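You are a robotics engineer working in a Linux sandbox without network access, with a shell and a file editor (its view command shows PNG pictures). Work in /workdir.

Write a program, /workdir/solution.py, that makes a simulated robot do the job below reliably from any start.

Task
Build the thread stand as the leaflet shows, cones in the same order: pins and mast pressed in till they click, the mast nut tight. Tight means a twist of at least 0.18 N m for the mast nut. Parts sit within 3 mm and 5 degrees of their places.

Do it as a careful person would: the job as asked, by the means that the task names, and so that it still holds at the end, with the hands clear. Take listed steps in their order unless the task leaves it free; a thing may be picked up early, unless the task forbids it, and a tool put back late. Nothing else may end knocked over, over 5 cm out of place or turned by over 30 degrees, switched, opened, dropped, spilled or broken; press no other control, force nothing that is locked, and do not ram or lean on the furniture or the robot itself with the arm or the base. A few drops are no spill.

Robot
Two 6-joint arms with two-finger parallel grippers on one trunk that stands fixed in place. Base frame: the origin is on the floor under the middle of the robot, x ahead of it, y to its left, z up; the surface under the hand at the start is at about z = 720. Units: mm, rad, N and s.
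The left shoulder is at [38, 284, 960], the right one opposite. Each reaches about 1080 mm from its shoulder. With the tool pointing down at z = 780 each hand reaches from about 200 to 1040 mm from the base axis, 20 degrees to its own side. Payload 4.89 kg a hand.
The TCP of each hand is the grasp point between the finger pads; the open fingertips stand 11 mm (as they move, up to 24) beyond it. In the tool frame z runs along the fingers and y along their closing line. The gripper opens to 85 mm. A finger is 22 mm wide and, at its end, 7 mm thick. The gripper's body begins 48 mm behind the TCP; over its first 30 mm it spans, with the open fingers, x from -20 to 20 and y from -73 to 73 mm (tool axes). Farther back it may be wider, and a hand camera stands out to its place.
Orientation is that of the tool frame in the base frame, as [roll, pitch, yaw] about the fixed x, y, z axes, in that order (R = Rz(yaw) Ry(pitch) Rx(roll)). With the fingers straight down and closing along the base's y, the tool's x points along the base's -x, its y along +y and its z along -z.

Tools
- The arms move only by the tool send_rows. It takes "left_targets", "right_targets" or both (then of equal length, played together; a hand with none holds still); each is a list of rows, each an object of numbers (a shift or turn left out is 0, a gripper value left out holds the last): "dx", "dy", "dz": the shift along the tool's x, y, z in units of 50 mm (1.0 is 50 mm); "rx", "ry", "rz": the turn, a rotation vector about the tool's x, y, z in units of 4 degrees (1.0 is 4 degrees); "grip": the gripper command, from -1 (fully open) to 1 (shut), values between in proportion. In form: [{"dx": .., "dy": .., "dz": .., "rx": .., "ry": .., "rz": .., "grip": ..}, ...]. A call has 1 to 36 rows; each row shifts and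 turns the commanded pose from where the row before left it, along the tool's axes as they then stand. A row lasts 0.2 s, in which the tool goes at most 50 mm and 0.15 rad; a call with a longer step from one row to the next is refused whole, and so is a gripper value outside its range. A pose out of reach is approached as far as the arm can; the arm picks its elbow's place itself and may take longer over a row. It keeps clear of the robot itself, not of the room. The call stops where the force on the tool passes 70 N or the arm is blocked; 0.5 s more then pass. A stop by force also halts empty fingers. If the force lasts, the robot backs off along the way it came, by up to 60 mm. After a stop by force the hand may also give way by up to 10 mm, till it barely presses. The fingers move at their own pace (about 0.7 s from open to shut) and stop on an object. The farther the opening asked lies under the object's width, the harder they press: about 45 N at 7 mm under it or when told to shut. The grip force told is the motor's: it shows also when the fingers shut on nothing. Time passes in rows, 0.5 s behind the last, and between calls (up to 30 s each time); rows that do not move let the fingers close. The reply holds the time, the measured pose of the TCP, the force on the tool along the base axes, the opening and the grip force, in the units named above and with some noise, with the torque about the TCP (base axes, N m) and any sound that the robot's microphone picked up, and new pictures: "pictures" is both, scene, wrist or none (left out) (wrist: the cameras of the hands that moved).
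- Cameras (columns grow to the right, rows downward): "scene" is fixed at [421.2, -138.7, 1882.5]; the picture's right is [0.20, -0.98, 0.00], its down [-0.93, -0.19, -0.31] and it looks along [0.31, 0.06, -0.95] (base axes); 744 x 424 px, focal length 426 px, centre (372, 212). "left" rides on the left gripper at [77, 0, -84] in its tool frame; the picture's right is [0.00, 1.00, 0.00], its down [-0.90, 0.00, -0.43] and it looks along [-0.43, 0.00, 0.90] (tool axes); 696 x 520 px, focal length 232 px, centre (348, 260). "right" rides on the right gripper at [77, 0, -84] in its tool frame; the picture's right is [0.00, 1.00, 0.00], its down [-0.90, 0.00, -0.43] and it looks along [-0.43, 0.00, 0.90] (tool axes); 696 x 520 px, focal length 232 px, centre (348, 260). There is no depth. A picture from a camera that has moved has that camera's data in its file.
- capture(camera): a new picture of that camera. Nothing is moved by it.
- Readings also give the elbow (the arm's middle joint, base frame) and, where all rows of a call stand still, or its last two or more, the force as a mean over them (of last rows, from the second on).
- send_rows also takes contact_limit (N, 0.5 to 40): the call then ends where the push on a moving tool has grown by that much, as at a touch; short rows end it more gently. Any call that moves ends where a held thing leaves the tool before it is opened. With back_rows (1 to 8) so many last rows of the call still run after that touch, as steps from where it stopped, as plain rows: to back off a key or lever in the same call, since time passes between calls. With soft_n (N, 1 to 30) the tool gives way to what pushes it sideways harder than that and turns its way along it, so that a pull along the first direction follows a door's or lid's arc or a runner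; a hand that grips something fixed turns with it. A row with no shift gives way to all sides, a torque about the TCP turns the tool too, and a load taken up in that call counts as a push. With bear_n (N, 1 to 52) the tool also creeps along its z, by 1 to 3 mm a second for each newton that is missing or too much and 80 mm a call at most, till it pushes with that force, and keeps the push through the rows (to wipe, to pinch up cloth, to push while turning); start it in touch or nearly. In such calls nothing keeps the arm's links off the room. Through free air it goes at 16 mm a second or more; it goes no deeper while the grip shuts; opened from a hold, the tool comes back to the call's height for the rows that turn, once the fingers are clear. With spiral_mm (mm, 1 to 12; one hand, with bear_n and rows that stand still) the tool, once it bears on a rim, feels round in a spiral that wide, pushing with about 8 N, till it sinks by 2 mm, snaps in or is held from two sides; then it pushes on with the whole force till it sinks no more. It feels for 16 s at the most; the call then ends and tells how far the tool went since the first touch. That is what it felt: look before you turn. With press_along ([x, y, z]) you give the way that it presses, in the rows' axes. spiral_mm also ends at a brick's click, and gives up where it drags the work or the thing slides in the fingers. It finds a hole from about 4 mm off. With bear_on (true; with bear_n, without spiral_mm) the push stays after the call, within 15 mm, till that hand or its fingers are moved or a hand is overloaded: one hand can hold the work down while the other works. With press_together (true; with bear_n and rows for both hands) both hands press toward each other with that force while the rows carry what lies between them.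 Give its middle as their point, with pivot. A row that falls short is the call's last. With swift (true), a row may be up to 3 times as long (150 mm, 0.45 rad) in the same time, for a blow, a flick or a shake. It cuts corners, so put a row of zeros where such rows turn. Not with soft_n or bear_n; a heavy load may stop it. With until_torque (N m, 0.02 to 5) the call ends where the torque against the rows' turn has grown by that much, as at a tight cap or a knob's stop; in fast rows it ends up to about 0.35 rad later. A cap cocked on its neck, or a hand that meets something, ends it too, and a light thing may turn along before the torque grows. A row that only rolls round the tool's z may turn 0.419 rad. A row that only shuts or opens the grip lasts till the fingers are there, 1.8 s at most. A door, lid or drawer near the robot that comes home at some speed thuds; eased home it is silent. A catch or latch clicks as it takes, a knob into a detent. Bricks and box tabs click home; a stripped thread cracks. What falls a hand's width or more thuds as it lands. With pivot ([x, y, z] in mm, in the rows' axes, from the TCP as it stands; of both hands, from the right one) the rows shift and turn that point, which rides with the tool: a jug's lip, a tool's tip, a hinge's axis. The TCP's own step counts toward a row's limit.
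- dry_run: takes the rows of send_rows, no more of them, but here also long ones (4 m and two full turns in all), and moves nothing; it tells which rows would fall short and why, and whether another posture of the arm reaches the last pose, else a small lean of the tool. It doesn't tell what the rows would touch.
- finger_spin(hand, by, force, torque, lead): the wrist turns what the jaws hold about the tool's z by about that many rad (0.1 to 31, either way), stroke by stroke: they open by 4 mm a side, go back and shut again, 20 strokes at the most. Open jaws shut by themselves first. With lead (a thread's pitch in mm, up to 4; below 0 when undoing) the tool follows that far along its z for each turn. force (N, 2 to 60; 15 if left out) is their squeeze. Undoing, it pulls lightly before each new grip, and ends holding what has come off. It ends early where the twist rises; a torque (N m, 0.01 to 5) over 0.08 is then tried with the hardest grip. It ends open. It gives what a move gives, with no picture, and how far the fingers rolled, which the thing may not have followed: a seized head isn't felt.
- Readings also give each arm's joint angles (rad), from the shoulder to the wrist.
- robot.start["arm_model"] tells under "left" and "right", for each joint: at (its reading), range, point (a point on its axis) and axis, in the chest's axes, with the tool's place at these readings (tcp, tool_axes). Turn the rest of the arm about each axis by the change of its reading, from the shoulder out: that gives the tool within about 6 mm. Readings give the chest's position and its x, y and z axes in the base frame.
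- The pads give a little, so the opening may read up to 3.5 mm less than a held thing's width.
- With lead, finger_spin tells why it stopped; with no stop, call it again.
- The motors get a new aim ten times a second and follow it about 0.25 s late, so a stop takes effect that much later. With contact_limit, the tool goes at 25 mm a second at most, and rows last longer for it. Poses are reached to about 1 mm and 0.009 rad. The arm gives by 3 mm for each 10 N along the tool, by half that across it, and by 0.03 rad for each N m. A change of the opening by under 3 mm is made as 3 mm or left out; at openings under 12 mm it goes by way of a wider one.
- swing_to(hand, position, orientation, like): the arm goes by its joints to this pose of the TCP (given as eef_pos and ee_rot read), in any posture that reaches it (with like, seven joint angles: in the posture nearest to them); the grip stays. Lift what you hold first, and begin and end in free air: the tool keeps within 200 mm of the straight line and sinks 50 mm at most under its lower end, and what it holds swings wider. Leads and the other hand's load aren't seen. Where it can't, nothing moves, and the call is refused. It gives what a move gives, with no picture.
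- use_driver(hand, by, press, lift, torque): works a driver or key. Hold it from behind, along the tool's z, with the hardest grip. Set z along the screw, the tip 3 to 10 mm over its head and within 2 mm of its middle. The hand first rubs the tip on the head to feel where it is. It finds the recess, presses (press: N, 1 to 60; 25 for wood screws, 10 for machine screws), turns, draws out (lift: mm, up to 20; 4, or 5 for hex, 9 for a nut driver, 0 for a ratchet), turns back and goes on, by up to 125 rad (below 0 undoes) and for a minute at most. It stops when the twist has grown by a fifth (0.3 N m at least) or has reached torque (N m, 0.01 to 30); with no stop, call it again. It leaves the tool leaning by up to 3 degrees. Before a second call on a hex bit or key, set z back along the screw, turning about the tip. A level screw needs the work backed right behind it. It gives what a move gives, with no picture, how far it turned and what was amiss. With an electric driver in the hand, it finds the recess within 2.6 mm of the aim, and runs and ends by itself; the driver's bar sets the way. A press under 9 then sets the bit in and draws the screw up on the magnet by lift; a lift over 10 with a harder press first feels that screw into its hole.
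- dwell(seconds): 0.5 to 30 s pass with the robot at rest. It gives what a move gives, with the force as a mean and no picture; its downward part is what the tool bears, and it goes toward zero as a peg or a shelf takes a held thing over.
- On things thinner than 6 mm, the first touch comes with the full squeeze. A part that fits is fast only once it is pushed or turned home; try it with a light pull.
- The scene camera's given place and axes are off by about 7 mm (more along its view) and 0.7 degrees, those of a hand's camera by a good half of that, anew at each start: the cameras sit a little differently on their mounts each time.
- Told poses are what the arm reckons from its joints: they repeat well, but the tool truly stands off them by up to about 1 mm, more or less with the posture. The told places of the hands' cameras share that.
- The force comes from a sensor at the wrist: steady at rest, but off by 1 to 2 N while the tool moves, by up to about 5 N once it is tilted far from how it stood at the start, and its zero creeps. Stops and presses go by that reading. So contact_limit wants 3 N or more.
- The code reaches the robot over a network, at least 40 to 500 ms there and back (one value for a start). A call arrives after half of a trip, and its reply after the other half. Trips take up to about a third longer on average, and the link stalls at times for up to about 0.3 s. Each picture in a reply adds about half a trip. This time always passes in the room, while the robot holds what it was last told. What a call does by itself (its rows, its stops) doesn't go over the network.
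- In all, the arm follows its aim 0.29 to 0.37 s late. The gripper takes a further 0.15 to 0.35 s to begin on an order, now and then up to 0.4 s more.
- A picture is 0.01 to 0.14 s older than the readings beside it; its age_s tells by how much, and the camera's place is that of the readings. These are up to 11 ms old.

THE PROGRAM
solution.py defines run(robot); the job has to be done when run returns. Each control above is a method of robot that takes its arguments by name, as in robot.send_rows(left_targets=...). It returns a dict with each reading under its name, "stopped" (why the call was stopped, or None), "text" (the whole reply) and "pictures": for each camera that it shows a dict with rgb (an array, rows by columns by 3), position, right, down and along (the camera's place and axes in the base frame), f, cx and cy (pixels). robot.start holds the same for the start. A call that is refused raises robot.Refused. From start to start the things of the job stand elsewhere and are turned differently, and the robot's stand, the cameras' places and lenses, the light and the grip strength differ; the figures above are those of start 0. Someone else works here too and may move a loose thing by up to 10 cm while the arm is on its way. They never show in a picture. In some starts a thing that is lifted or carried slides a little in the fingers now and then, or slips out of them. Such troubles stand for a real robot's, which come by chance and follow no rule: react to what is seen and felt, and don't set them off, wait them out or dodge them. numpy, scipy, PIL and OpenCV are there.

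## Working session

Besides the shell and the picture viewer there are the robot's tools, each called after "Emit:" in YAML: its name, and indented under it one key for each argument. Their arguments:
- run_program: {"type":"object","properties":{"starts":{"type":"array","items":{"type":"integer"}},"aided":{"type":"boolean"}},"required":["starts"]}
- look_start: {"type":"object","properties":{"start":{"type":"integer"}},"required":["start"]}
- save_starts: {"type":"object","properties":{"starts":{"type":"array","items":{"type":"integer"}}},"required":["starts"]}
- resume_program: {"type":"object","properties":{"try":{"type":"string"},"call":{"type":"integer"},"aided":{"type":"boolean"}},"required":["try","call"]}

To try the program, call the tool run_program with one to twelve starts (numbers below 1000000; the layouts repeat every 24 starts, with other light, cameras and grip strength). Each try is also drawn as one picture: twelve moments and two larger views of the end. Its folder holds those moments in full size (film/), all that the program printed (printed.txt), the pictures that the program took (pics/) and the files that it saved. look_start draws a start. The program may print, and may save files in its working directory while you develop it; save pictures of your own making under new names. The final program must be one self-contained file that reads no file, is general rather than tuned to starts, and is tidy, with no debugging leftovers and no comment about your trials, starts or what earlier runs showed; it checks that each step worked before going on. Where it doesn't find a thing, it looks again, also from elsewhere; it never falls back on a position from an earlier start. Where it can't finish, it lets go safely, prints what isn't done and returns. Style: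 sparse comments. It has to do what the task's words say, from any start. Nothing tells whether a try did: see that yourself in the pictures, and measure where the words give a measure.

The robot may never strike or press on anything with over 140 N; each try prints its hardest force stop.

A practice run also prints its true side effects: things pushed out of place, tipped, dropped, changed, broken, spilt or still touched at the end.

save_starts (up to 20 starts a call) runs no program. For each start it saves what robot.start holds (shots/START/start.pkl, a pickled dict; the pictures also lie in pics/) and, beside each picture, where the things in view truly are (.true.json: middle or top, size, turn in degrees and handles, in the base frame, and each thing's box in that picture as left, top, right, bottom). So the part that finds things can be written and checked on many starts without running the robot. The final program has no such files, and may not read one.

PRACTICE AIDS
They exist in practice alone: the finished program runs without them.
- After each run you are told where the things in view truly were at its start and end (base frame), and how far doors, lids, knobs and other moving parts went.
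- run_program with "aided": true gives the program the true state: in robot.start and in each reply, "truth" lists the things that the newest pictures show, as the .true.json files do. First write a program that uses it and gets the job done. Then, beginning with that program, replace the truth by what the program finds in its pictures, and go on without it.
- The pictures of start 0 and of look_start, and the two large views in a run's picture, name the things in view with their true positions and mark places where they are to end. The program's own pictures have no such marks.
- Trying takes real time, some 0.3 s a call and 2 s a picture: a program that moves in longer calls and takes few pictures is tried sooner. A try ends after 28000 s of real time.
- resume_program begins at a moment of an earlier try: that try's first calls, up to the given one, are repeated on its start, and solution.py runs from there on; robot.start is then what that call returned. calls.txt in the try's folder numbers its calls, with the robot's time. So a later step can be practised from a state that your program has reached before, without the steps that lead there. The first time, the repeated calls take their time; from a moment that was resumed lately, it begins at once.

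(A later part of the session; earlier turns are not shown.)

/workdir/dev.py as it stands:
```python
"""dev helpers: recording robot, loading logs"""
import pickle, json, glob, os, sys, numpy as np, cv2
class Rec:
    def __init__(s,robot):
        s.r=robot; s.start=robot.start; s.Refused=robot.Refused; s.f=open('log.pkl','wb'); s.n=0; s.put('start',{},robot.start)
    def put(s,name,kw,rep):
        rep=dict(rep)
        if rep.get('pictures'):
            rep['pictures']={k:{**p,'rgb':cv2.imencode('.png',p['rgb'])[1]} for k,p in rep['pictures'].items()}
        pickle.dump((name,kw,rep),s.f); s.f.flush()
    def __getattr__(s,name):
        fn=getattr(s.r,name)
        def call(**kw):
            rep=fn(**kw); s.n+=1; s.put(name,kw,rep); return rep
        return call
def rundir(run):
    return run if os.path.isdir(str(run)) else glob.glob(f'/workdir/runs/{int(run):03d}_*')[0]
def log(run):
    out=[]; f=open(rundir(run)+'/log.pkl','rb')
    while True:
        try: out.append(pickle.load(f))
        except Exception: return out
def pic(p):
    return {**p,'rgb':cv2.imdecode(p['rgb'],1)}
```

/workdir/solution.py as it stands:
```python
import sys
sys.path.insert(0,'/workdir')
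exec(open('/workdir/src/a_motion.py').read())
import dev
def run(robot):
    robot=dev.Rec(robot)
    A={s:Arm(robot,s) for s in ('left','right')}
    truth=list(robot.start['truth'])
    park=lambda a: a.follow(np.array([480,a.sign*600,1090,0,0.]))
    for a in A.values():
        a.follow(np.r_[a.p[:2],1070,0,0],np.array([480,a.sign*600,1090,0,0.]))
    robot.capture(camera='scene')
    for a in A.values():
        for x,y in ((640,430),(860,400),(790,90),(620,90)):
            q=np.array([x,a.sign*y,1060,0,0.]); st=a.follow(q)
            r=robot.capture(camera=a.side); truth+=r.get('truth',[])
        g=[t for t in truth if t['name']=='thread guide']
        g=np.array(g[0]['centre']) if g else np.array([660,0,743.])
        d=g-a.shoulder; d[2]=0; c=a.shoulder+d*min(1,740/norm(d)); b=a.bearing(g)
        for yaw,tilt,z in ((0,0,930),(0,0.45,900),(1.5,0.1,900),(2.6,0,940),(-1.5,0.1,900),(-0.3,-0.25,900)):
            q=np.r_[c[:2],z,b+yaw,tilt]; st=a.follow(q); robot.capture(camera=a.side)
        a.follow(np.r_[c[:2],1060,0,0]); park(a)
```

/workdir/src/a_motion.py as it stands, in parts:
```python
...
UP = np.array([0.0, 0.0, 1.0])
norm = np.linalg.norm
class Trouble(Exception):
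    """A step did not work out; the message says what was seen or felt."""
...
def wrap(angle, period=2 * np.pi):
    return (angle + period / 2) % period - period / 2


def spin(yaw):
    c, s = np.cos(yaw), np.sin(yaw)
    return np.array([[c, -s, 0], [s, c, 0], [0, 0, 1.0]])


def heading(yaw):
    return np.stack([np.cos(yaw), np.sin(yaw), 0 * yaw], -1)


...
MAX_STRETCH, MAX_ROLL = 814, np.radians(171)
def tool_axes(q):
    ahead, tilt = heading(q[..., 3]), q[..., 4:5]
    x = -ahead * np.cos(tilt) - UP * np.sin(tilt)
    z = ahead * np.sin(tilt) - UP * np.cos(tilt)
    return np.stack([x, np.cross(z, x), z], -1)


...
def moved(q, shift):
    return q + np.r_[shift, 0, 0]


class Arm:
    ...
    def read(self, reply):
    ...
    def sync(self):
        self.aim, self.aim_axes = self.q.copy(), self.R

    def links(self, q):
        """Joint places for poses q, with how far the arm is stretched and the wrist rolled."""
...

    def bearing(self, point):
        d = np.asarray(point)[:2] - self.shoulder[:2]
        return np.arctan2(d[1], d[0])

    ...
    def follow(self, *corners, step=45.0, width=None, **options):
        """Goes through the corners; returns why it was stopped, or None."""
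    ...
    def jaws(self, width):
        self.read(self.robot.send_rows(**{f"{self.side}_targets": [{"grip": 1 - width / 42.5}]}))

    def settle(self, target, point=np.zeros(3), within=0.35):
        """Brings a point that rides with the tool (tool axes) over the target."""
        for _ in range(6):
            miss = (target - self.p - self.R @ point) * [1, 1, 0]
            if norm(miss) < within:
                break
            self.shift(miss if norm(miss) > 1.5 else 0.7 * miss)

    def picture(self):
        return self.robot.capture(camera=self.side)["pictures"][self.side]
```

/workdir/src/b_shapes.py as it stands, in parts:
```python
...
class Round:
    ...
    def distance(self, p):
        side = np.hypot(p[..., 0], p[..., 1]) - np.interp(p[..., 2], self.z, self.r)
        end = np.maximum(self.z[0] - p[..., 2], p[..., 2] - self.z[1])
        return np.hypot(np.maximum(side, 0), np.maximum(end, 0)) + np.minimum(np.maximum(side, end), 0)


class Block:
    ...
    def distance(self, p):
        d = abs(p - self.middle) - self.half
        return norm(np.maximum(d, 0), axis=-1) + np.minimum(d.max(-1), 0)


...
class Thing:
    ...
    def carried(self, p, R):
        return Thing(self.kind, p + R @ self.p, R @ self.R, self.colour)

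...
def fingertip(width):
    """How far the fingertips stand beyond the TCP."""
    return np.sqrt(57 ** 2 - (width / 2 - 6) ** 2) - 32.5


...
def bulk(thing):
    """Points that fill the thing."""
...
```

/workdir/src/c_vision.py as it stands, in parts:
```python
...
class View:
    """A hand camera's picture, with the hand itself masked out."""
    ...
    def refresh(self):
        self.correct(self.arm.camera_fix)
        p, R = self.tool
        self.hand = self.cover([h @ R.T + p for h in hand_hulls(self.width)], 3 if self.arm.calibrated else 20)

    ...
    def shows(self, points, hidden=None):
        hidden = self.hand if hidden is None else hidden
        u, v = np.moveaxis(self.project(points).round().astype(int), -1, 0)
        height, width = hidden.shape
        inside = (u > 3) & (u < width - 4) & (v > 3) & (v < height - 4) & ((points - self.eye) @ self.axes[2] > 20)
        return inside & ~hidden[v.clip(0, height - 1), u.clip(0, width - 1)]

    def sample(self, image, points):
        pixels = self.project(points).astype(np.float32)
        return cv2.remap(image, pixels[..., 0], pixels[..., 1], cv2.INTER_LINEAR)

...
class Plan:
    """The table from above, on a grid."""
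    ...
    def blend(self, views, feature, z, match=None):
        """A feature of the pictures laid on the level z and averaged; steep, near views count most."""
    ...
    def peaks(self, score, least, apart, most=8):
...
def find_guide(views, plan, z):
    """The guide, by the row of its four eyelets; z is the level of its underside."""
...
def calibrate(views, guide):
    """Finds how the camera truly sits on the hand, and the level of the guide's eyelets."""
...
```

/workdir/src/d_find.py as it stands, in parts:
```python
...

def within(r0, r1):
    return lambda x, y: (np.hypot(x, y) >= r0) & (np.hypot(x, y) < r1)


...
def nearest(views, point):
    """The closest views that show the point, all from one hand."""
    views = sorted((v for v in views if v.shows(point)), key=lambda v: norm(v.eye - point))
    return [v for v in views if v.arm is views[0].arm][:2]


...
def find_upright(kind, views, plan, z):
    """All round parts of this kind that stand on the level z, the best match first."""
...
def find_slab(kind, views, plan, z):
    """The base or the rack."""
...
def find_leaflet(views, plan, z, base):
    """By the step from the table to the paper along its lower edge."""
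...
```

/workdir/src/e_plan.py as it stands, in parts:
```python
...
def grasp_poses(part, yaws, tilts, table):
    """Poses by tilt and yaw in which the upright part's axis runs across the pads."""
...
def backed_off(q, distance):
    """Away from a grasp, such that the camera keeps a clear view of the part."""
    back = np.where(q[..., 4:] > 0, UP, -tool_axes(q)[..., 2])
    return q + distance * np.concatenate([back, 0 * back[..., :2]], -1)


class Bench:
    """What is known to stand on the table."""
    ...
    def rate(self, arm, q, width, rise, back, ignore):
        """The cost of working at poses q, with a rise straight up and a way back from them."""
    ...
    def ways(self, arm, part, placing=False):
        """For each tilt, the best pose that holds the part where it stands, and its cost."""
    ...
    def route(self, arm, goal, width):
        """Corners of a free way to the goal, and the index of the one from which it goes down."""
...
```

```bash
cd /workdir && cat > src/f_job.py <<'E'


# ---------------------------------------------------------------- the job

class Changed(Exception):
    """Things are not where the plan took them to be."""


class Lost(Trouble):
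    """The part left the fingers."""


STATIONS = ((640, 430), (860, 400), (790, 90), (620, 90))
MORE_STATIONS = ((860, 560), (850, 230), (500, 230))
CHECK_POSES = ((0, 0, 930), (0, 0.45, 900), (1.5, 0.1, 900), (2.6, 0, 940), (-1.5, 0.1, 900), (-0.3, -0.25, 900))
NUT_TORQUE = 0.3


def in_jaws(arm):
    """Free to slide and swing between the pads."""
    pivot, ahead = arm.p + arm.R[:, 2] * 12, heading(arm.q[3])

    def free(thing, x):
        swing = Rotation.from_rotvec(arm.R[:, 1] * x[2] / 100).as_matrix()
        return thing.carried(pivot - swing @ pivot + x[0] * ahead + x[1] * UP, swing)

    return free


class Job:
    def __init__(self, robot):
        self.robot, self.bench = robot, Bench()
        self.arms = [Arm(robot, side) for side in ("left", "right")]
        self.views = []
        self.todo = [(kind, y) for kind in (PIN, PAD, HOLDER, CONE) for y in PLACES] + [(MAST, 0), (GUIDE, 0), (NUT, 0)]

    @property
    def base(self):
        return self.bench.one(BASE)

    def seat(self, kind, y):
        colour = CONE_ORDER[PLACES.index(y)] if kind is CONE else ""
        return Thing(kind, self.base.at(0, y, HANDLING[kind].seat), self.base.R, colour, self.base)

    def loose(self, kind):
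        return [thing for thing in self.bench.all(kind) if thing.on is not self.base]

    # ---- moving

    def move(self, arm, *corners, **options):
        stopped = arm.follow(*corners, **options)
        if stopped: note("stop", stopped, arm.p, arm.force)  #DEV
        if arm.held and arm.width < HANDLING[arm.held.kind].width - 5.5:
            part, arm.held = arm.held, None
            raise Lost(f"the {part} slipped out of the fingers")
        if stopped and "contact_limit" not in options:
            raise Trouble(f"the {arm.side} arm was stopped: {stopped}")
        return stopped

    def park(self, arm):
        home = np.array([480, arm.sign * 600, self.bench.z + 370, 0, 0])
        if norm(arm.p - home[:3]) > 20:
            self.move(arm, *itertools.chain(*self.bench.route(arm, home, arm.width)))

    def travel(self, arm, goal, width=None):
        """Goes to a place high over the goal; returns the corners of the way down."""
        for other in self.arms:
            if other is not arm:
                self.park(other)
        across, down = self.bench.route(arm, goal, max(width or 0, arm.width))
        self.move(arm, *across)
        if width and abs(width - arm.width) > 3:
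            arm.jaws(width)
        return down or [goal]

    def go(self, arm, goal, width=None):
        self.move(arm, *self.travel(arm, goal, width))

    def look(self, arm):
        return View(arm.picture(), arm)

    # ---- finding

    def sweep(self, arm, stations):
        views = []
        for x, y in stations:
            self.go(arm, np.array([x, arm.sign * y, self.bench.z + 340, 0, 0]), 85)
            views.append(self.look(arm))
        return views

    def check_camera(self, arm):
        """Surveys the arm's side and calibrates its camera on the guide; returns the table's level."""
        views = self.sweep(arm, STATIONS)
        table = Plan((700, 0), (250, 400), 10).level(self.bench.z)
        arm.table_colour = np.median([np.median(v.sample(v.rgb, table)[v.shows(table)], 0) for v in views], 0)
        guide = find_guide(views, Plan(), self.bench.z + 18)
        if guide is None:
            guide = find_guide(self.sweep(arm, MORE_STATIONS), Plan(), self.bench.z + 18)
        if guide is None:
            raise Trouble("the guide was not found")
        bearing = arm.bearing(guide.p)
        spot = arm.shoulder + heading(bearing) * min(norm((guide.p - arm.shoulder)[:2]), 740)
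        close = []
        for yaw, tilt, z in CHECK_POSES:
            self.move(arm, np.r_[spot[:2], z, bearing + yaw, tilt])
            close.append(self.look(arm))
        self.move(arm, np.r_[spot[:2], self.bench.z + 340, bearing, 0])
        arm.camera_fix, eyelets = calibrate(close, guide)
        arm.calibrated = True
        for view in views:
            view.refresh()
        self.views += views
        return eyelets - 28

    def start(self):
        self.bench.z = np.mean([self.persist(self.check_camera, arm) for arm in self.arms])
        self.take_stock()

    def survey(self):
        self.views = [view for arm in self.arms for view in self.sweep(arm, STATIONS)]
        self.take_stock()

    def take_stock(self):
        if self.update():
            self.views += [view for arm in self.arms for view in self.sweep(arm, MORE_STATIONS)]
            self.update()
        if self.base is None:
            raise Trouble("the base was not found")

    def update(self):
        """Renews what is known from the survey's views; returns how many needed parts are missing."""
        bench, views, z = self.bench, self.views, self.bench.z
        coarse, fine = Plan(cell=4.0), Plan()
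        for kind in (BASE, RACK):
            found, known = find_slab(kind, views, coarse, z), bench.one(kind)
            if found and known:
                bench.put(known, found)
            elif found:
                bench.things.append(found)
                if kind is RACK:
                    bench.things += [Thing(PIN, found.at(0, y, RACK_FLOOR), on=found) for y in RACK_PINS]
                    bench.things.append(Thing(MAST, found.at(0, RACK_MAST, RACK_FLOOR), found.R, on=found))
        if self.base is None:
            return len(self.todo)
        leaflet = bench.one(LEAFLET) or find_leaflet(views, coarse, z, self.base)
        if leaflet and not bench.one(LEAFLET):
            bench.things.append(leaflet)
        needed = [kind for kind, _ in self.todo]
        for kind in {PAD, HOLDER, CONE, NUT} & set(needed):
            bench.things = [t for t in bench.things if t not in self.loose(kind)]
            for _, part in find_upright(kind, views, fine, z + 18 * (kind is PAD)):
                taken = any(norm(t.p[:2] - part.p[:2]) < 25 or part.colour and t.colour == part.colour
                            for t in bench.all(kind))
                printed = leaflet and leaflet.distance(part.p) < 10
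                if not (taken or printed) and len(self.loose(kind)) < needed.count(kind):
                    bench.things.append(part)
        if GUIDE in needed:
            bench.things = [t for t in bench.things if t.kind not in (GUIDE, CRADLE)]
            guide = find_guide(views, fine, z + 18)
            if guide:
                guide = fit(nearest(views, guide.p), guide, (3, 2, 1.5))[0]
                bench.things += [guide, Thing(CRADLE, guide.p - 18 * UP, guide.R)]
        if leaflet:
            bench.wall = max([leaflet.p[0] + 150] + [t.p[0] + 45 for t in bench.things])
        note("stock", [(str(t), t.p[:2].round()) for t in bench.things])  #DEV
        return len(needed) - sum(len(self.loose(kind)) for kind in set(needed))

    def locate(self, thing, view):
        """Refits a thing that should be in view, and looks for it close by if it is not there."""
        arm = view.arm
        blockers = [t for t in self.bench.things if t.on is thing] + ([arm.load()] if arm.held else [])
        found, match = fit([view], thing, blockers=blockers)
        note("locate", thing, found.p - thing.p, wrap(found.yaw - thing.yaw) * 100, match)  #DEV
        if match < 0.5:
            found = self.search(thing, view)
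        if found is None:
            raise Trouble(f"the {thing} is not where it was")
        shift = norm(found.p - thing.p) + 100 * abs(wrap(found.yaw - thing.yaw))
        self.bench.put(thing, found)
        if shift > 10:
            raise Changed

    def search(self, thing, view):
        kind, z = thing.kind, thing.p[2]
        if kind in (BASE, RACK):
            return find_slab(kind, [view], Plan(thing.p[:2], (340, 340), 4.0), z)
        if kind is GUIDE:
            return find_guide([view], Plan(thing.p[:2], (280, 280)), z)
        others = [t for t in self.bench.all(kind) if t is not thing]
        for _, found in find_upright(kind, [view], Plan(thing.p[:2], (170, 170)), z):
            if found.colour == thing.colour and all(norm(found.p[:2] - t.p[:2]) > 25 for t in others):
                return found

    # ---- taking and setting down

    def grasp_pose(self, part, like):
        yaw = like[3]
        if not part.kind.round:
            yaw += wrap(part.yaw + HANDLING[part.kind].turn - yaw, np.pi)
        return grasp_poses(part, [yaw], [like[4]], self.bench.z)[0, 0]

    def grasp(self, arm, part, q):
        handling = HANDLING[part.kind]
        target = part.on if part.kind in (PIN, MAST) else part
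        down = self.travel(arm, backed_off(q, 70), handling.opening)
        self.locate(target, self.look(arm))
        self.move(arm, *down)
        self.locate(target, self.look(arm))
        q = self.grasp_pose(part, q)
        self.move(arm, backed_off(q, 55))
        if self.move(arm, q, contact_limit=6) and norm(arm.p - q[:3]) > 3:
            self.move(arm, backed_off(q, 70))
            raise Trouble(f"the hand met something on its way to the {part}")
        arm.jaws(handling.width - 8)
        note("grasp", part, arm.side, q, arm.p - q[:3], arm.width, arm.squeeze, arm.force)  #DEV
        if abs(arm.width - handling.width + 1) > 3:
            arm.jaws(handling.opening)
            self.move(arm, backed_off(q, 70))
            raise Trouble(f"the fingers did not close on the {part}")

    def pick(self, arm, part, q):
        self.grasp(arm, part, q)
        self.look(arm)  #DEV
        upright = spin(arm.q[3] - HANDLING[part.kind].turn)
        arm.held = Thing(part.kind, arm.R.T @ (part.p - arm.p) * [1, 0, 1], tool_axes(arm.q).T @ upright, part.colour)
        self.bench.things.remove(part)
        self.move(arm, moved(arm.aim, UP * (45 if part.kind in (PIN, MAST) else 20)))

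    def check_load(self, arm, view):
        load = arm.load()
        flat, flat_match = fit([view], load, (4, 2.5, 1.5), in_jaws(arm), (3, 0.01, 0.01))  #DEV
        found, match = fit([view], load, (8, 5, 3, 1.5), in_jaws(arm), (3, 3, 5))
        A = spin(arm.q[3])  #DEV
        note("load", load, (flat.p - load.p) @ A, flat_match, (found.p - load.p) @ A, ((found.R - load.R)[:, 2] @ A)[0] * 100, match, arm.width)  #DEV

    def holding(self, arm, seat, yaw, height):
        """The pose that holds the load upright at this height over its seat."""
        up = arm.held.R[:, 2]
        if not seat.kind.round:
            yaw += wrap(seat.yaw + HANDLING[seat.kind].turn - yaw, np.pi)
        q = np.array([0, 0, 0, yaw, np.arctan2(-up[0], -up[2])])
        return moved(q, seat.p + height * UP - tool_axes(q) @ arm.held.p)

    def lower(self, arm, seat, **options):
        """Lowers the load till it touches; returns its height over the seat."""
        self.move(arm, moved(arm.aim, UP * (seat.p[2] - arm.load().p[2] - 2)), contact_limit=5, **options)
        note("lower", arm.load().p - seat.p, arm.force, arm.reply["text"].count("snap"))  #DEV
        return arm.load().p[2] - seat.p[2]

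    def release(self, arm):
        handling = HANDLING[arm.held.kind]
        self.move(arm, arm.q)
        arm.held = None
        arm.jaws(handling.width + 12)
        self.move(arm, backed_off(arm.aim, 30))

    def push(self, arm, limit, depth):
        """Pushes down till a click is heard or the force has grown to the limit."""
        self.move(arm, moved(arm.aim, -UP * depth), step=2, contact_limit=limit)
        note("push", arm.p, arm.force, "snap" in arm.reply["text"])  #DEV
        return "snap" in arm.reply["text"]

    def press(self, part):
        """Presses a pin or the mast home with shut fingertips."""
        top = part.at(0, 0, part.kind.height)
        options = []
        for arm in self.arms:
            yaws = arm.bearing(top) + np.radians(np.arange(-180, 181, 12))
            q = np.array([np.r_[top + UP * fingertip(0), yaw, 0] for yaw in yaws])
            cost = self.bench.rate(arm, q, 0, 20, 20, [part])
            options.append((cost.min(), arm, q[cost.argmin()]))
        cost, arm, q = min(options, key=lambda o: o[0])
        if cost == np.inf:
            raise Trouble(f"no hand reaches the top of the {part}")
        self.go(arm, moved(q, 20 * UP))
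        arm.jaws(0)
        arm.settle(top)
        self.move(arm, moved(arm.aim, -24 * UP), contact_limit=5)
        clicked = self.push(arm, 40, 36)
        self.move(arm, moved(q, 20 * UP))
        arm.jaws(30)
        if not clicked:
            raise Trouble(f"the {part} did not click")

    def tighten(self, arm, seat):
        arm.held = None
        for _ in range(8):
            reply = arm.read(self.robot.finger_spin(hand=arm.side, by=12, force=20, torque=NUT_TORQUE, lead=1.0))
            arm.sync()
            note("spin", arm.p, arm.q[3], reply["stopped"], reply["text"][-300:])  #DEV
            if reply["stopped"]:
                break
        self.move(arm, moved(arm.aim, 25 * UP))

    def mount(self, arm, slot, yaw):
        kind = slot[0]
        entry = HANDLING[kind].entry
        down = self.travel(arm, self.holding(arm, self.seat(*slot), yaw, entry + 12))
        if len(down) > 1:
            self.locate(self.base, self.look(arm))
        self.move(arm, *down)
        view = self.look(arm)
        self.locate(self.base, view)
        self.check_load(arm, view)
        seat = self.seat(*slot)
        self.move(arm, self.holding(arm, seat, yaw, entry + 5))
        arm.settle(seat.p, arm.held.p)
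        height = self.lower(arm, seat)
        if height > {PAD: 25, PIN: 8, MAST: 18, NUT: 14}.get(kind, 4):
            raise Trouble(f"the {seat} stuck {height:.0f} mm over its place")
        clicked = "snap" in arm.reply["text"] or kind in (PIN, MAST) and self.push(arm, 20, 22 + height)
        self.bench.things.append(seat)
        self.todo.remove(slot)
        if kind is NUT:
            self.tighten(arm, seat)
        else:
            self.release(arm)
        if kind in (PIN, MAST) and not clicked:
            self.press(seat)
        else:
            view = self.look(arm)  #DEV
            found, match = fit([view], seat, (4, 2.5, 1.5))  #DEV
            note("verify", seat, found.p - seat.p, match)  #DEV

    # ---- deciding

    def best_transfer(self, parts, seats):
        """The cheapest way to take one of the parts to a seat of its colour."""
        best = (np.inf,) + (None,) * 5
        for arm in self.arms:
            picks = [(part, *self.bench.ways(arm, part)) for part in parts]
            places = [(seat, *self.bench.ways(arm, seat, True)) for seat in seats]
            for (part, take, a), (seat, give, b) in itertools.product(picks, places):
                k = (a + b).argmin()
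                if part.colour == seat.colour and a[k] + b[k] < best[0]:
                    best = (a[k] + b[k], arm, part, take[k], seat, give[k])
        return best

    def free_spots(self, part):
        plan = Plan((self.base.p[0] - 40, 0), (220, 360), 10.0)
        level = plan.level(self.bench.z)
        plain = cv2.erode(plan.blend(self.views, bareness, self.bench.z), np.ones((9, 9), np.uint8)) > 0.6
        room = np.min([t.distance(level + 5 * UP) for t in self.bench.things if t is not part], 0)
        score = plain * np.minimum(room, 130) - 0.05 * norm(plan.xy - (600, 0), axis=-1)
        return [Thing(part.kind, np.r_[xy, self.bench.z], colour=part.colour) for xy, _ in plan.peaks(score, 40, 80)]

    def set_aside(self, part, seat):
        """Moves a part to a free spot from which it can be taken to its seat."""
        options = []
        for spot in self.free_spots(part):
            there, onward = self.best_transfer([part], [spot]), self.best_transfer([spot], [seat])
            options.append((there[0] + onward[0], *there[1:]))
        cost, arm, _, take, spot, give = min(options, key=lambda o: o[0], default=(np.inf,) * 6)
        note("aside", part, spot.p, cost)  #DEV
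        if cost == np.inf:
            raise Trouble(f"the {part} is out of reach")
        self.pick(arm, part, take)
        self.go(arm, self.holding(arm, spot, give[3], 12))
        self.lower(arm, spot)
        self.bench.things.append(spot)
        self.release(arm)

    def draw_base_near(self):
        """Slides the base a little if no hand could stand upright over the mast."""
        base, bench = self.base, self.bench
        others = [t for t in bench.things if t is not base and t.on is not base]
        rim = bulk(base)

        def stretch(shift):
            top = base.p + shift + UP * 292
            return min(arm.links(np.r_[top, arm.bearing(top), 0])["stretch"] for arm in self.arms)

        if stretch(0) < MAX_STRETCH - 2:
            return
        shifts = [np.array([x, y, 0]) for x in range(-120, 1, 4) for y in range(-120, 121, 4)]
        fine = (s for s in sorted(shifts, key=norm)
                if stretch(s) < MAX_STRETCH - 8 and min(t.distance(rim + s).min() for t in others) > 6)
        shift = next(fine, None)
        cost, arm, q = min(((c[0], arm, q[0]) for arm in self.arms for q, c in [bench.ways(arm, base)]),
                           key=lambda o: o[0])
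        note("drag", shift, cost)  #DEV
        if shift is None or cost == np.inf:
            raise Trouble("the base is too far away to do up the nut")
        self.grasp(arm, base, q)
        self.move(arm, moved(arm.aim, shift * (1 + 2 / norm(shift))), step=6)
        self.move(arm, arm.q)
        arm.jaws(44)
        self.move(arm, backed_off(arm.aim, 70))
        bench.put(base, Thing(BASE, base.p + shift, base.R))
        self.locate(base, self.look(arm))

    def ready_nut(self):
        """Moves the nut now if it could not be taken straight to the finished stand."""
        seats = [self.seat(*slot) for slot in self.todo]
        self.bench.things += seats
        try:
            for nut in self.loose(NUT):
                if self.best_transfer([nut], seats[-1:])[0] > 8:
                    self.set_aside(nut, seats[-1])
        finally:
            self.bench.things = [t for t in self.bench.things if t not in seats]

    def next_part(self):
        kind = self.todo[0][0]
        slots = [slot for slot in self.todo if slot[0] is kind]
        seats, parts = [self.seat(*slot) for slot in slots], self.loose(kind)
        if not parts:
            raise Trouble(f"no {kind.name} was found")
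        cost, arm, part, take, seat, give = self.best_transfer(parts, seats)
        note("====", part, cost, arm and arm.side, seat and slots[seats.index(seat)][1])  #DEV
        if cost == np.inf:
            return self.set_aside(parts[0], next(s for s in seats if s.colour == parts[0].colour))
        self.pick(arm, part, take)
        self.persist(self.mount, arm, slots[seats.index(seat)], give[3])

    def persist(self, step, *arguments):
        for _ in range(5):
            try:
                return step(*arguments)
            except Changed:
                note("changed")  #DEV
        raise Trouble("things keep moving")

    def build(self):
        self.start()
        self.persist(self.draw_base_near)
        self.persist(self.ready_nut)
        while self.todo:
            self.persist(self.next_part)
        for arm in self.arms:
            self.park(arm)


def run(robot):
    robot = dev.Rec(robot)  #DEV
    global REC; REC = robot  #DEV
    job = Job(robot)
    try:
        job.build()
    except Trouble as trouble:
        print(f"Not finished: {trouble}. Still to mount: {', '.join(kind.name for kind, _ in job.todo)}.")
        robot.capture(camera="scene")  #DEV
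E
python - <<'E'
p='src/a_motion.py'; s=open(p).read()
s=s.replace('''    def bearing(self''','''    def load(self):
        return self.held.carried(self.p, self.R)

    def bearing(self''')
open(p,'w').write(s)
p='src/d_find.py'; s=open(p).read()
s=s.replace('''def within(''','''def bareness(light, red, yellow):
    return (abs(light) < 0.4) * (abs(red) < 0.1) * (abs(yellow) < 0.1)


def within(''')
open(p,'w').write(s)
E
cat > build.py <<'E'
import glob,sys
src=''.join(open(f).read() for f in sorted(glob.glob('/workdir/src/[a-y]_*.py')))
if 'final' in sys.argv:
    src=''.join(l for l in src.splitlines(True) if '#DEV' not in l)
else:
    src+='''

import sys
sys.path.insert(0,'/workdir')
import dev
np.set_printoptions(suppress=True,precision=1,linewidth=250)
def note(*a):
    f=lambda x: f'{x:.2f}' if isinstance(x,float) else str(x)
    open('notes.txt','a').write(f'{REC.n} '+' '.join(map(f,a))+'\\n')
'''
    for a in sys.argv[1:]: src+=open(a).read()
open('/workdir/solution.py','w').write(src)
E
python build.py && python -c "import solution"
```

```text
(no output)
```

Emit:
run_program:
  starts: [24]
  aided: true

```text
start 24: the program ran to its end; ended at 204 s after 147 calls; force stops 0; side effects: stand pin3 is still touched; picture: runs/014_start24/film.png
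truly, at the start (base frame, mm): felt pad middle [677.0, -364.0, 741.0], turned 15.0 degrees; cone holder middle [655.0, 275.0, 740.0], turned -60.0 degrees; brown thread cone middle [821.0, 183.0, 778.0], turned -34.0 degrees; felt pad middle [701.0, -450.0, 741.0], turned 15.0 degrees; cone holder middle [605.0, -104.0, 740.0], turned 53.0 degrees; blue thread cone middle [769.0, 436.0, 778.0], turned -121.0 degrees; felt pad middle [760.0, -341.0, 741.0], turned 15.0 degrees; cone holder middle [1036.0, -1.0, 740.0], turned -32.0 degrees; yellow thread cone middle [1042.0, 328.0, 778.0], turned -151.0 degrees; felt pad middle [783.0, -428.0, 741.0], turned 15.0 degrees; cone holder middle [904.0, -104.0, 740.0], turned 177.0 degrees; white thread cone middle [1012.0, 174.0, 778.0], turned 77.0 degrees; thread guide middle [681.0, -98.0, 743.0], turned -94.0 degrees; spool pin middle [926.0, -250.0, 771.0], turned 2.0 degrees; spool pin middle [927.0, -295.0, 771.0], turned 2.0 degrees; spool pin middle [928.0, -340.0, 771.0], turned 2.0 degrees
truly, at the end (base frame, mm): felt pad middle [677.0, -364.0, 741.0], turned 15.0 degrees; cone holder middle [655.0, 275.0, 740.0], turned -60.0 degrees; brown thread cone middle [821.0, 183.0, 778.0], turned -34.0 degrees; cone holder middle [605.0, -104.0, 740.0], turned 53.0 degrees; blue thread cone middle [769.0, 436.0, 778.0], turned -121.0 degrees; felt pad middle [760.0, -341.0, 741.0], turned 15.0 degrees; cone holder middle [1036.0, -1.0, 740.0], turned -32.0 degrees; yellow thread cone middle [1042.0, 328.0, 778.0], turned -151.0 degrees; felt pad middle [783.0, -428.0, 741.0], turned 15.0 degrees; cone holder middle [904.0, -104.0, 740.0], turned 177.0 degrees; white thread cone middle [1012.0, 174.0, 778.0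], turned 77.0 degrees; thread guide middle [681.0, -98.0, 743.0], turned -94.0 degrees; spool pin middle [797.0, -24.0, 771.0], turned 67.0 degrees; spool pin middle [797.0, 55.0, 771.0], turned 74.0 degrees; spool pin middle [797.0, -215.0, 771.0], turned 74.0 degrees; spool pin middle [798.0, -133.0, 782.0], turned 105.0 degrees
Not finished: the pin stuck 11 mm over its place. Still to mount: pin, pad, pad, pad, pad, holder, holder, holder, holder, cone, cone, cone, cone, mast, guide, nut.
```

```bash
cd /workdir && cat runs/014_start24/notes.txt | cut -c1-260; python - <<'E'
import dev
L=dev.log(14)
for i in range(len(L)-8,len(L)-1): print(i,L[i][0],{k:v for k,v in L[i][1].items() if 'targets' not in k},L[i][2].get('text','')[:420].replace('\n',' | '))
E
```

```text
52 stock [('base', array([796., -80.])), ('rack', array([ 928., -345.])), ('pin', array([ 926., -250.])), ('pin', array([ 927., -295.])), ('pin', array([ 928., -340.])), ('pin', array([ 929., -385.])), ('mast', array([ 930., -435.])), ('leaflet', array([1000.,
52 ==== pin 0.12 right -135
55 locate rack [ 0.4 -0.   0. ] -0.42 1.00
57 locate rack [ 0.1 -0.2  0. ] 0.03 0.99
60 grasp pin right [ 928.6 -340.4  798.    -1.2    0. ] [ 0.  -0.1  2.7] 9.90 31.00 [-0.7 -0.1  0.6]
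64 locate base [1.3 0.4 0. ] -0.16 0.89
66 locate base [ 0.3 -0.1  0. ] 0.16 0.87
66 load pin [ 0. -0. -0.] 0.90 [ 1.6 -0.  -3.1] 2.46 0.90 9.90
71 stop stopped in row 1 (right hand): the force on the tool changed by as much as was asked; the commanded pose now lies on the row's line, as far along as the tool got [ 796.8 -214.9  804.6] [ 0.6  0.7 -1.9]
71 lower [-0.   0.2  3.9] [ 0.6  0.7 -1.9] 0
72 push [ 797.8 -214.8  789.8] [-1.   1.8 17.8] True
76 verify pin [ 0.6 -0.   0. ] 0.74
76 ==== pin 1.06 right 135
79 locate rack [0.2 0.5 0. ] 0.62 0.67
81 locate rack [ 0.1 -0.2  0. ] -0.22 0.83
84 grasp pin right [ 927.7 -295.2  798.    -0.9    0. ] [0.2 0.1 2.2] 9.90 37.20 [0.  0.6 0.1]
88 locate base [-2.   0.3  0. ] -0.09 0.82
90 locate base [ 0.6 -0.7  0. ] -0.18 0.77
90 load pin [ 0.1 -0.  -0. ] 0.87 [ 2.5  0.  -5. ] 4.42 0.95 9.90
94 stop stopped in row 1 (right hand): the force on the tool changed by as much as was asked; the commanded pose now lies on the row's line, as far along as the tool got [796.7  55.4 805.3] [ 1.1  1.  -4.1]
94 lower [-0.1  0.3  5.1] [ 1.1  1.  -4.1] 0
95 stop stopped in row 12 (right hand): the force on the tool changed by as much as was asked; the commanded pose now lies on the row's line, as far along as the tool got [797.4  55.4 800. ] [0.1 0.6 0.5]
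95 push [797.4  55.4 800. ] [0.1 0.6 0.5] True
99 verify pin [0.7 0.7 0. ] 0.82
99 ==== pin 1.18 right 55
102 locate rack [-0.1 -0.3  0. ] 0.26 0.64
104 locate rack [-0.4  0.2  0. ] 0.02 0.60
107 grasp pin right [ 925.7 -250.3  798.    -0.     0. ] [-1.  -0.4  0.7] 9.90 37.40 [-0.6  0.6  2. ]
111 locate base [0.1 0.1 0. ] 0.26 0.92
113 locate base [0.3 0.3 0. ] -0.34 0.78
113 load pin [-0.2 -0.  -0. ] 0.92 [ 2.7 -0.  -6.3] 5.47 0.95 9.90
119 stop stopped in row 1 (right hand): the force on the tool changed by as much as was asked; the commanded pose now lies on the row's line, as far along as the tool got [796.7 -25.  804.9] [ 0.6  1.  -3.2]
119 lower [-0.4  0.4  6.2] [ 0.6  1.  -3.2] 0
120 stop stopped in row 12 (right hand): the force on the tool changed by as much as was asked; the commanded pose now lies on the row's line, as far along as the tool got [797.1 -24.1 798.4] [-0.6  1.  -0.5]
120 push [797.1 -24.1 798.4] [-0.6  1.  -0.5] True
124 verify pin [0.7 2.  0. ] 0.85
124 ==== pin 2.26 right -55
127 locate rack [0.8 1.4 0. ] -0.39 0.72
129 locate rack [-0.1  0.1  0. ] 0.43 0.67
132 grasp pin right [ 927.8 -379.7  800.3   -1.     0.3] [-0.6 -1.   1.5] 9.90 38.50 [-0.7 -0.8 -0.1]
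136 locate base [-0.2  0.7  0. ] 0.45 0.81
138 locate base [ 0.9 -0.2  0. ] -0.09 0.75
138 load pin [ 0.1  0.  -0. ] 0.67 [ 5.6  0.  -5.7] 4.37 0.81 9.90
146 stop stopped in row 1 (right hand): the force on the tool changed by as much as was asked; the commanded pose now lies on the row's line, as far along as the tool got [ 793.3 -135.6  812.6] [ 0.1 -0.3  0.3]
146 lower [-0.2  1.2 10.8] [ 0.1 -0.3  0.3] 0
140 send_rows {} clock: 197.8 | left_eef_pos: [479.6, 600.0, 1089.8] | left_ee_rot: [-3.14, -0.002, 3.142] | left_ft_force: [-0.6, -0.9, -0.2] | left_wrist_torque: [0.12, -0.06, 0.01] | left_grip_width: 85.1 | left_gripper_force: 0.1 | left_joint angles: [-0.703, -0.122, 0.0, 1.82, 1.695, 1.571, -0.703] | left_elbow: [24.8, 380.8, 1382.0] | right_eef_pos: [793.1, -136.4, 818.4] | right_ee_rot: [-3.134, 0.358, -2.353] | right_ft_force: [0.1, -0.5, -0.4] | ri
141 send_rows {} clock: 198.7 | left_eef_pos: [479.6, 600.0, 1089.8] | left_ee_rot: [-3.14, -0.002, 3.142] | left_ft_force: [-0.4, -0.9, 0.0] | left_wrist_torque: [0.13, -0.01, 0.01] | left_grip_width: 85.1 | left_gripper_force: 0.0 | left_joint angles: [-0.703, -0.122, 0.0, 1.82, 1.695, 1.571, -0.703] | left_elbow: [24.8, 380.8, 1382.0] | right_eef_pos: [793.1, -136.4, 818.3] | right_ee_rot: [-3.134, 0.358, -2.351] | right_ft_force: [0.3, -0.5, -0.5] | rig
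142 send_rows {} clock: 199.6 | left_eef_pos: [479.6, 600.0, 1089.8] | left_ee_rot: [-3.14, -0.002, 3.142] | left_ft_force: [-0.5, -0.6, 0.1] | left_wrist_torque: [0.1, -0.04, 0.01] | left_grip_width: 85.1 | left_gripper_force: 0.1 | left_joint angles: [-0.703, -0.122, 0.0, 1.82, 1.695, 1.571, -0.703] | left_elbow: [24.8, 380.8, 1382.0] | right_eef_pos: [793.9, -137.6, 818.3] | right_ee_rot: [-3.134, 0.358, -2.353] | right_ft_force: [0.0, -0.3, -0.7] | righ
143 send_rows {} clock: 200.5 | left_eef_pos: [479.6, 600.1, 1089.8] | left_ee_rot: [-3.14, -0.002, 3.142] | left_ft_force: [-0.5, -1.0, 0.0] | left_wrist_torque: [0.14, -0.03, 0.02] | left_grip_width: 85.1 | left_gripper_force: 0.1 | left_joint angles: [-0.703, -0.122, 0.0, 1.82, 1.695, 1.571, -0.703] | left_elbow: [24.8, 380.8, 1382.0] | right_eef_pos: [793.9, -137.5, 818.3] | right_ee_rot: [-3.134, 0.358, -2.351] | right_ft_force: [-0.5, 0.1, -0.6] | rig
144 send_rows {} clock: 201.4 | left_eef_pos: [479.6, 600.0, 1089.8] | left_ee_rot: [-3.14, -0.002, 3.142] | left_ft_force: [-0.6, -0.8, -0.3] | left_wrist_torque: [0.11, -0.04, 0.02] | left_grip_width: 85.1 | left_gripper_force: 0.0 | left_joint angles: [-0.703, -0.122, 0.0, 1.82, 1.695, 1.571, -0.703] | left_elbow: [24.8, 380.8, 1382.0] | right_eef_pos: [793.0, -137.3, 818.3] | right_ee_rot: [-3.134, 0.36, -2.351] | right_ft_force: [-0.5, 0.0, -0.1] | rig
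145 send_rows {} clock: 202.3 | left_eef_pos: [479.6, 600.1, 1089.8] | left_ee_rot: [-3.14, -0.002, 3.142] | left_ft_force: [-0.6, -0.6, -0.4] | left_wrist_torque: [0.1, -0.04, 0.01] | left_grip_width: 85.1 | left_gripper_force: 0.1 | left_joint angles: [-0.703, -0.122, 0.0, 1.82, 1.695, 1.571, -0.703] | left_elbow: [24.8, 380.8, 1382.0] | right_eef_pos: [793.2, -136.5, 817.9] | right_ee_rot: [-3.134, 0.358, -2.351] | right_ft_force: [-0.3, -0.3, -0.8] | ri
146 send_rows {'contact_limit': 5} clock: 203.5 | left_eef_pos: [479.6, 600.1, 1089.8] | left_ee_rot: [-3.14, -0.002, 3.142] | left_ft_force: [-0.3, -0.7, -0.4] | left_wrist_torque: [0.11, 0.0, 0.01] | left_grip_width: 85.1 | left_gripper_force: 0.1 | left_joint angles: [-0.703, -0.122, 0.0, 1.82, 1.695, 1.571, -0.703] | left_elbow: [24.8, 380.8, 1382.0] | right_eef_pos: [793.3, -135.6, 812.6] | right_ee_rot: [-3.133, 0.356, -2.351] | right_ft_force: [0.1, -0.3, 0.3] | right
```

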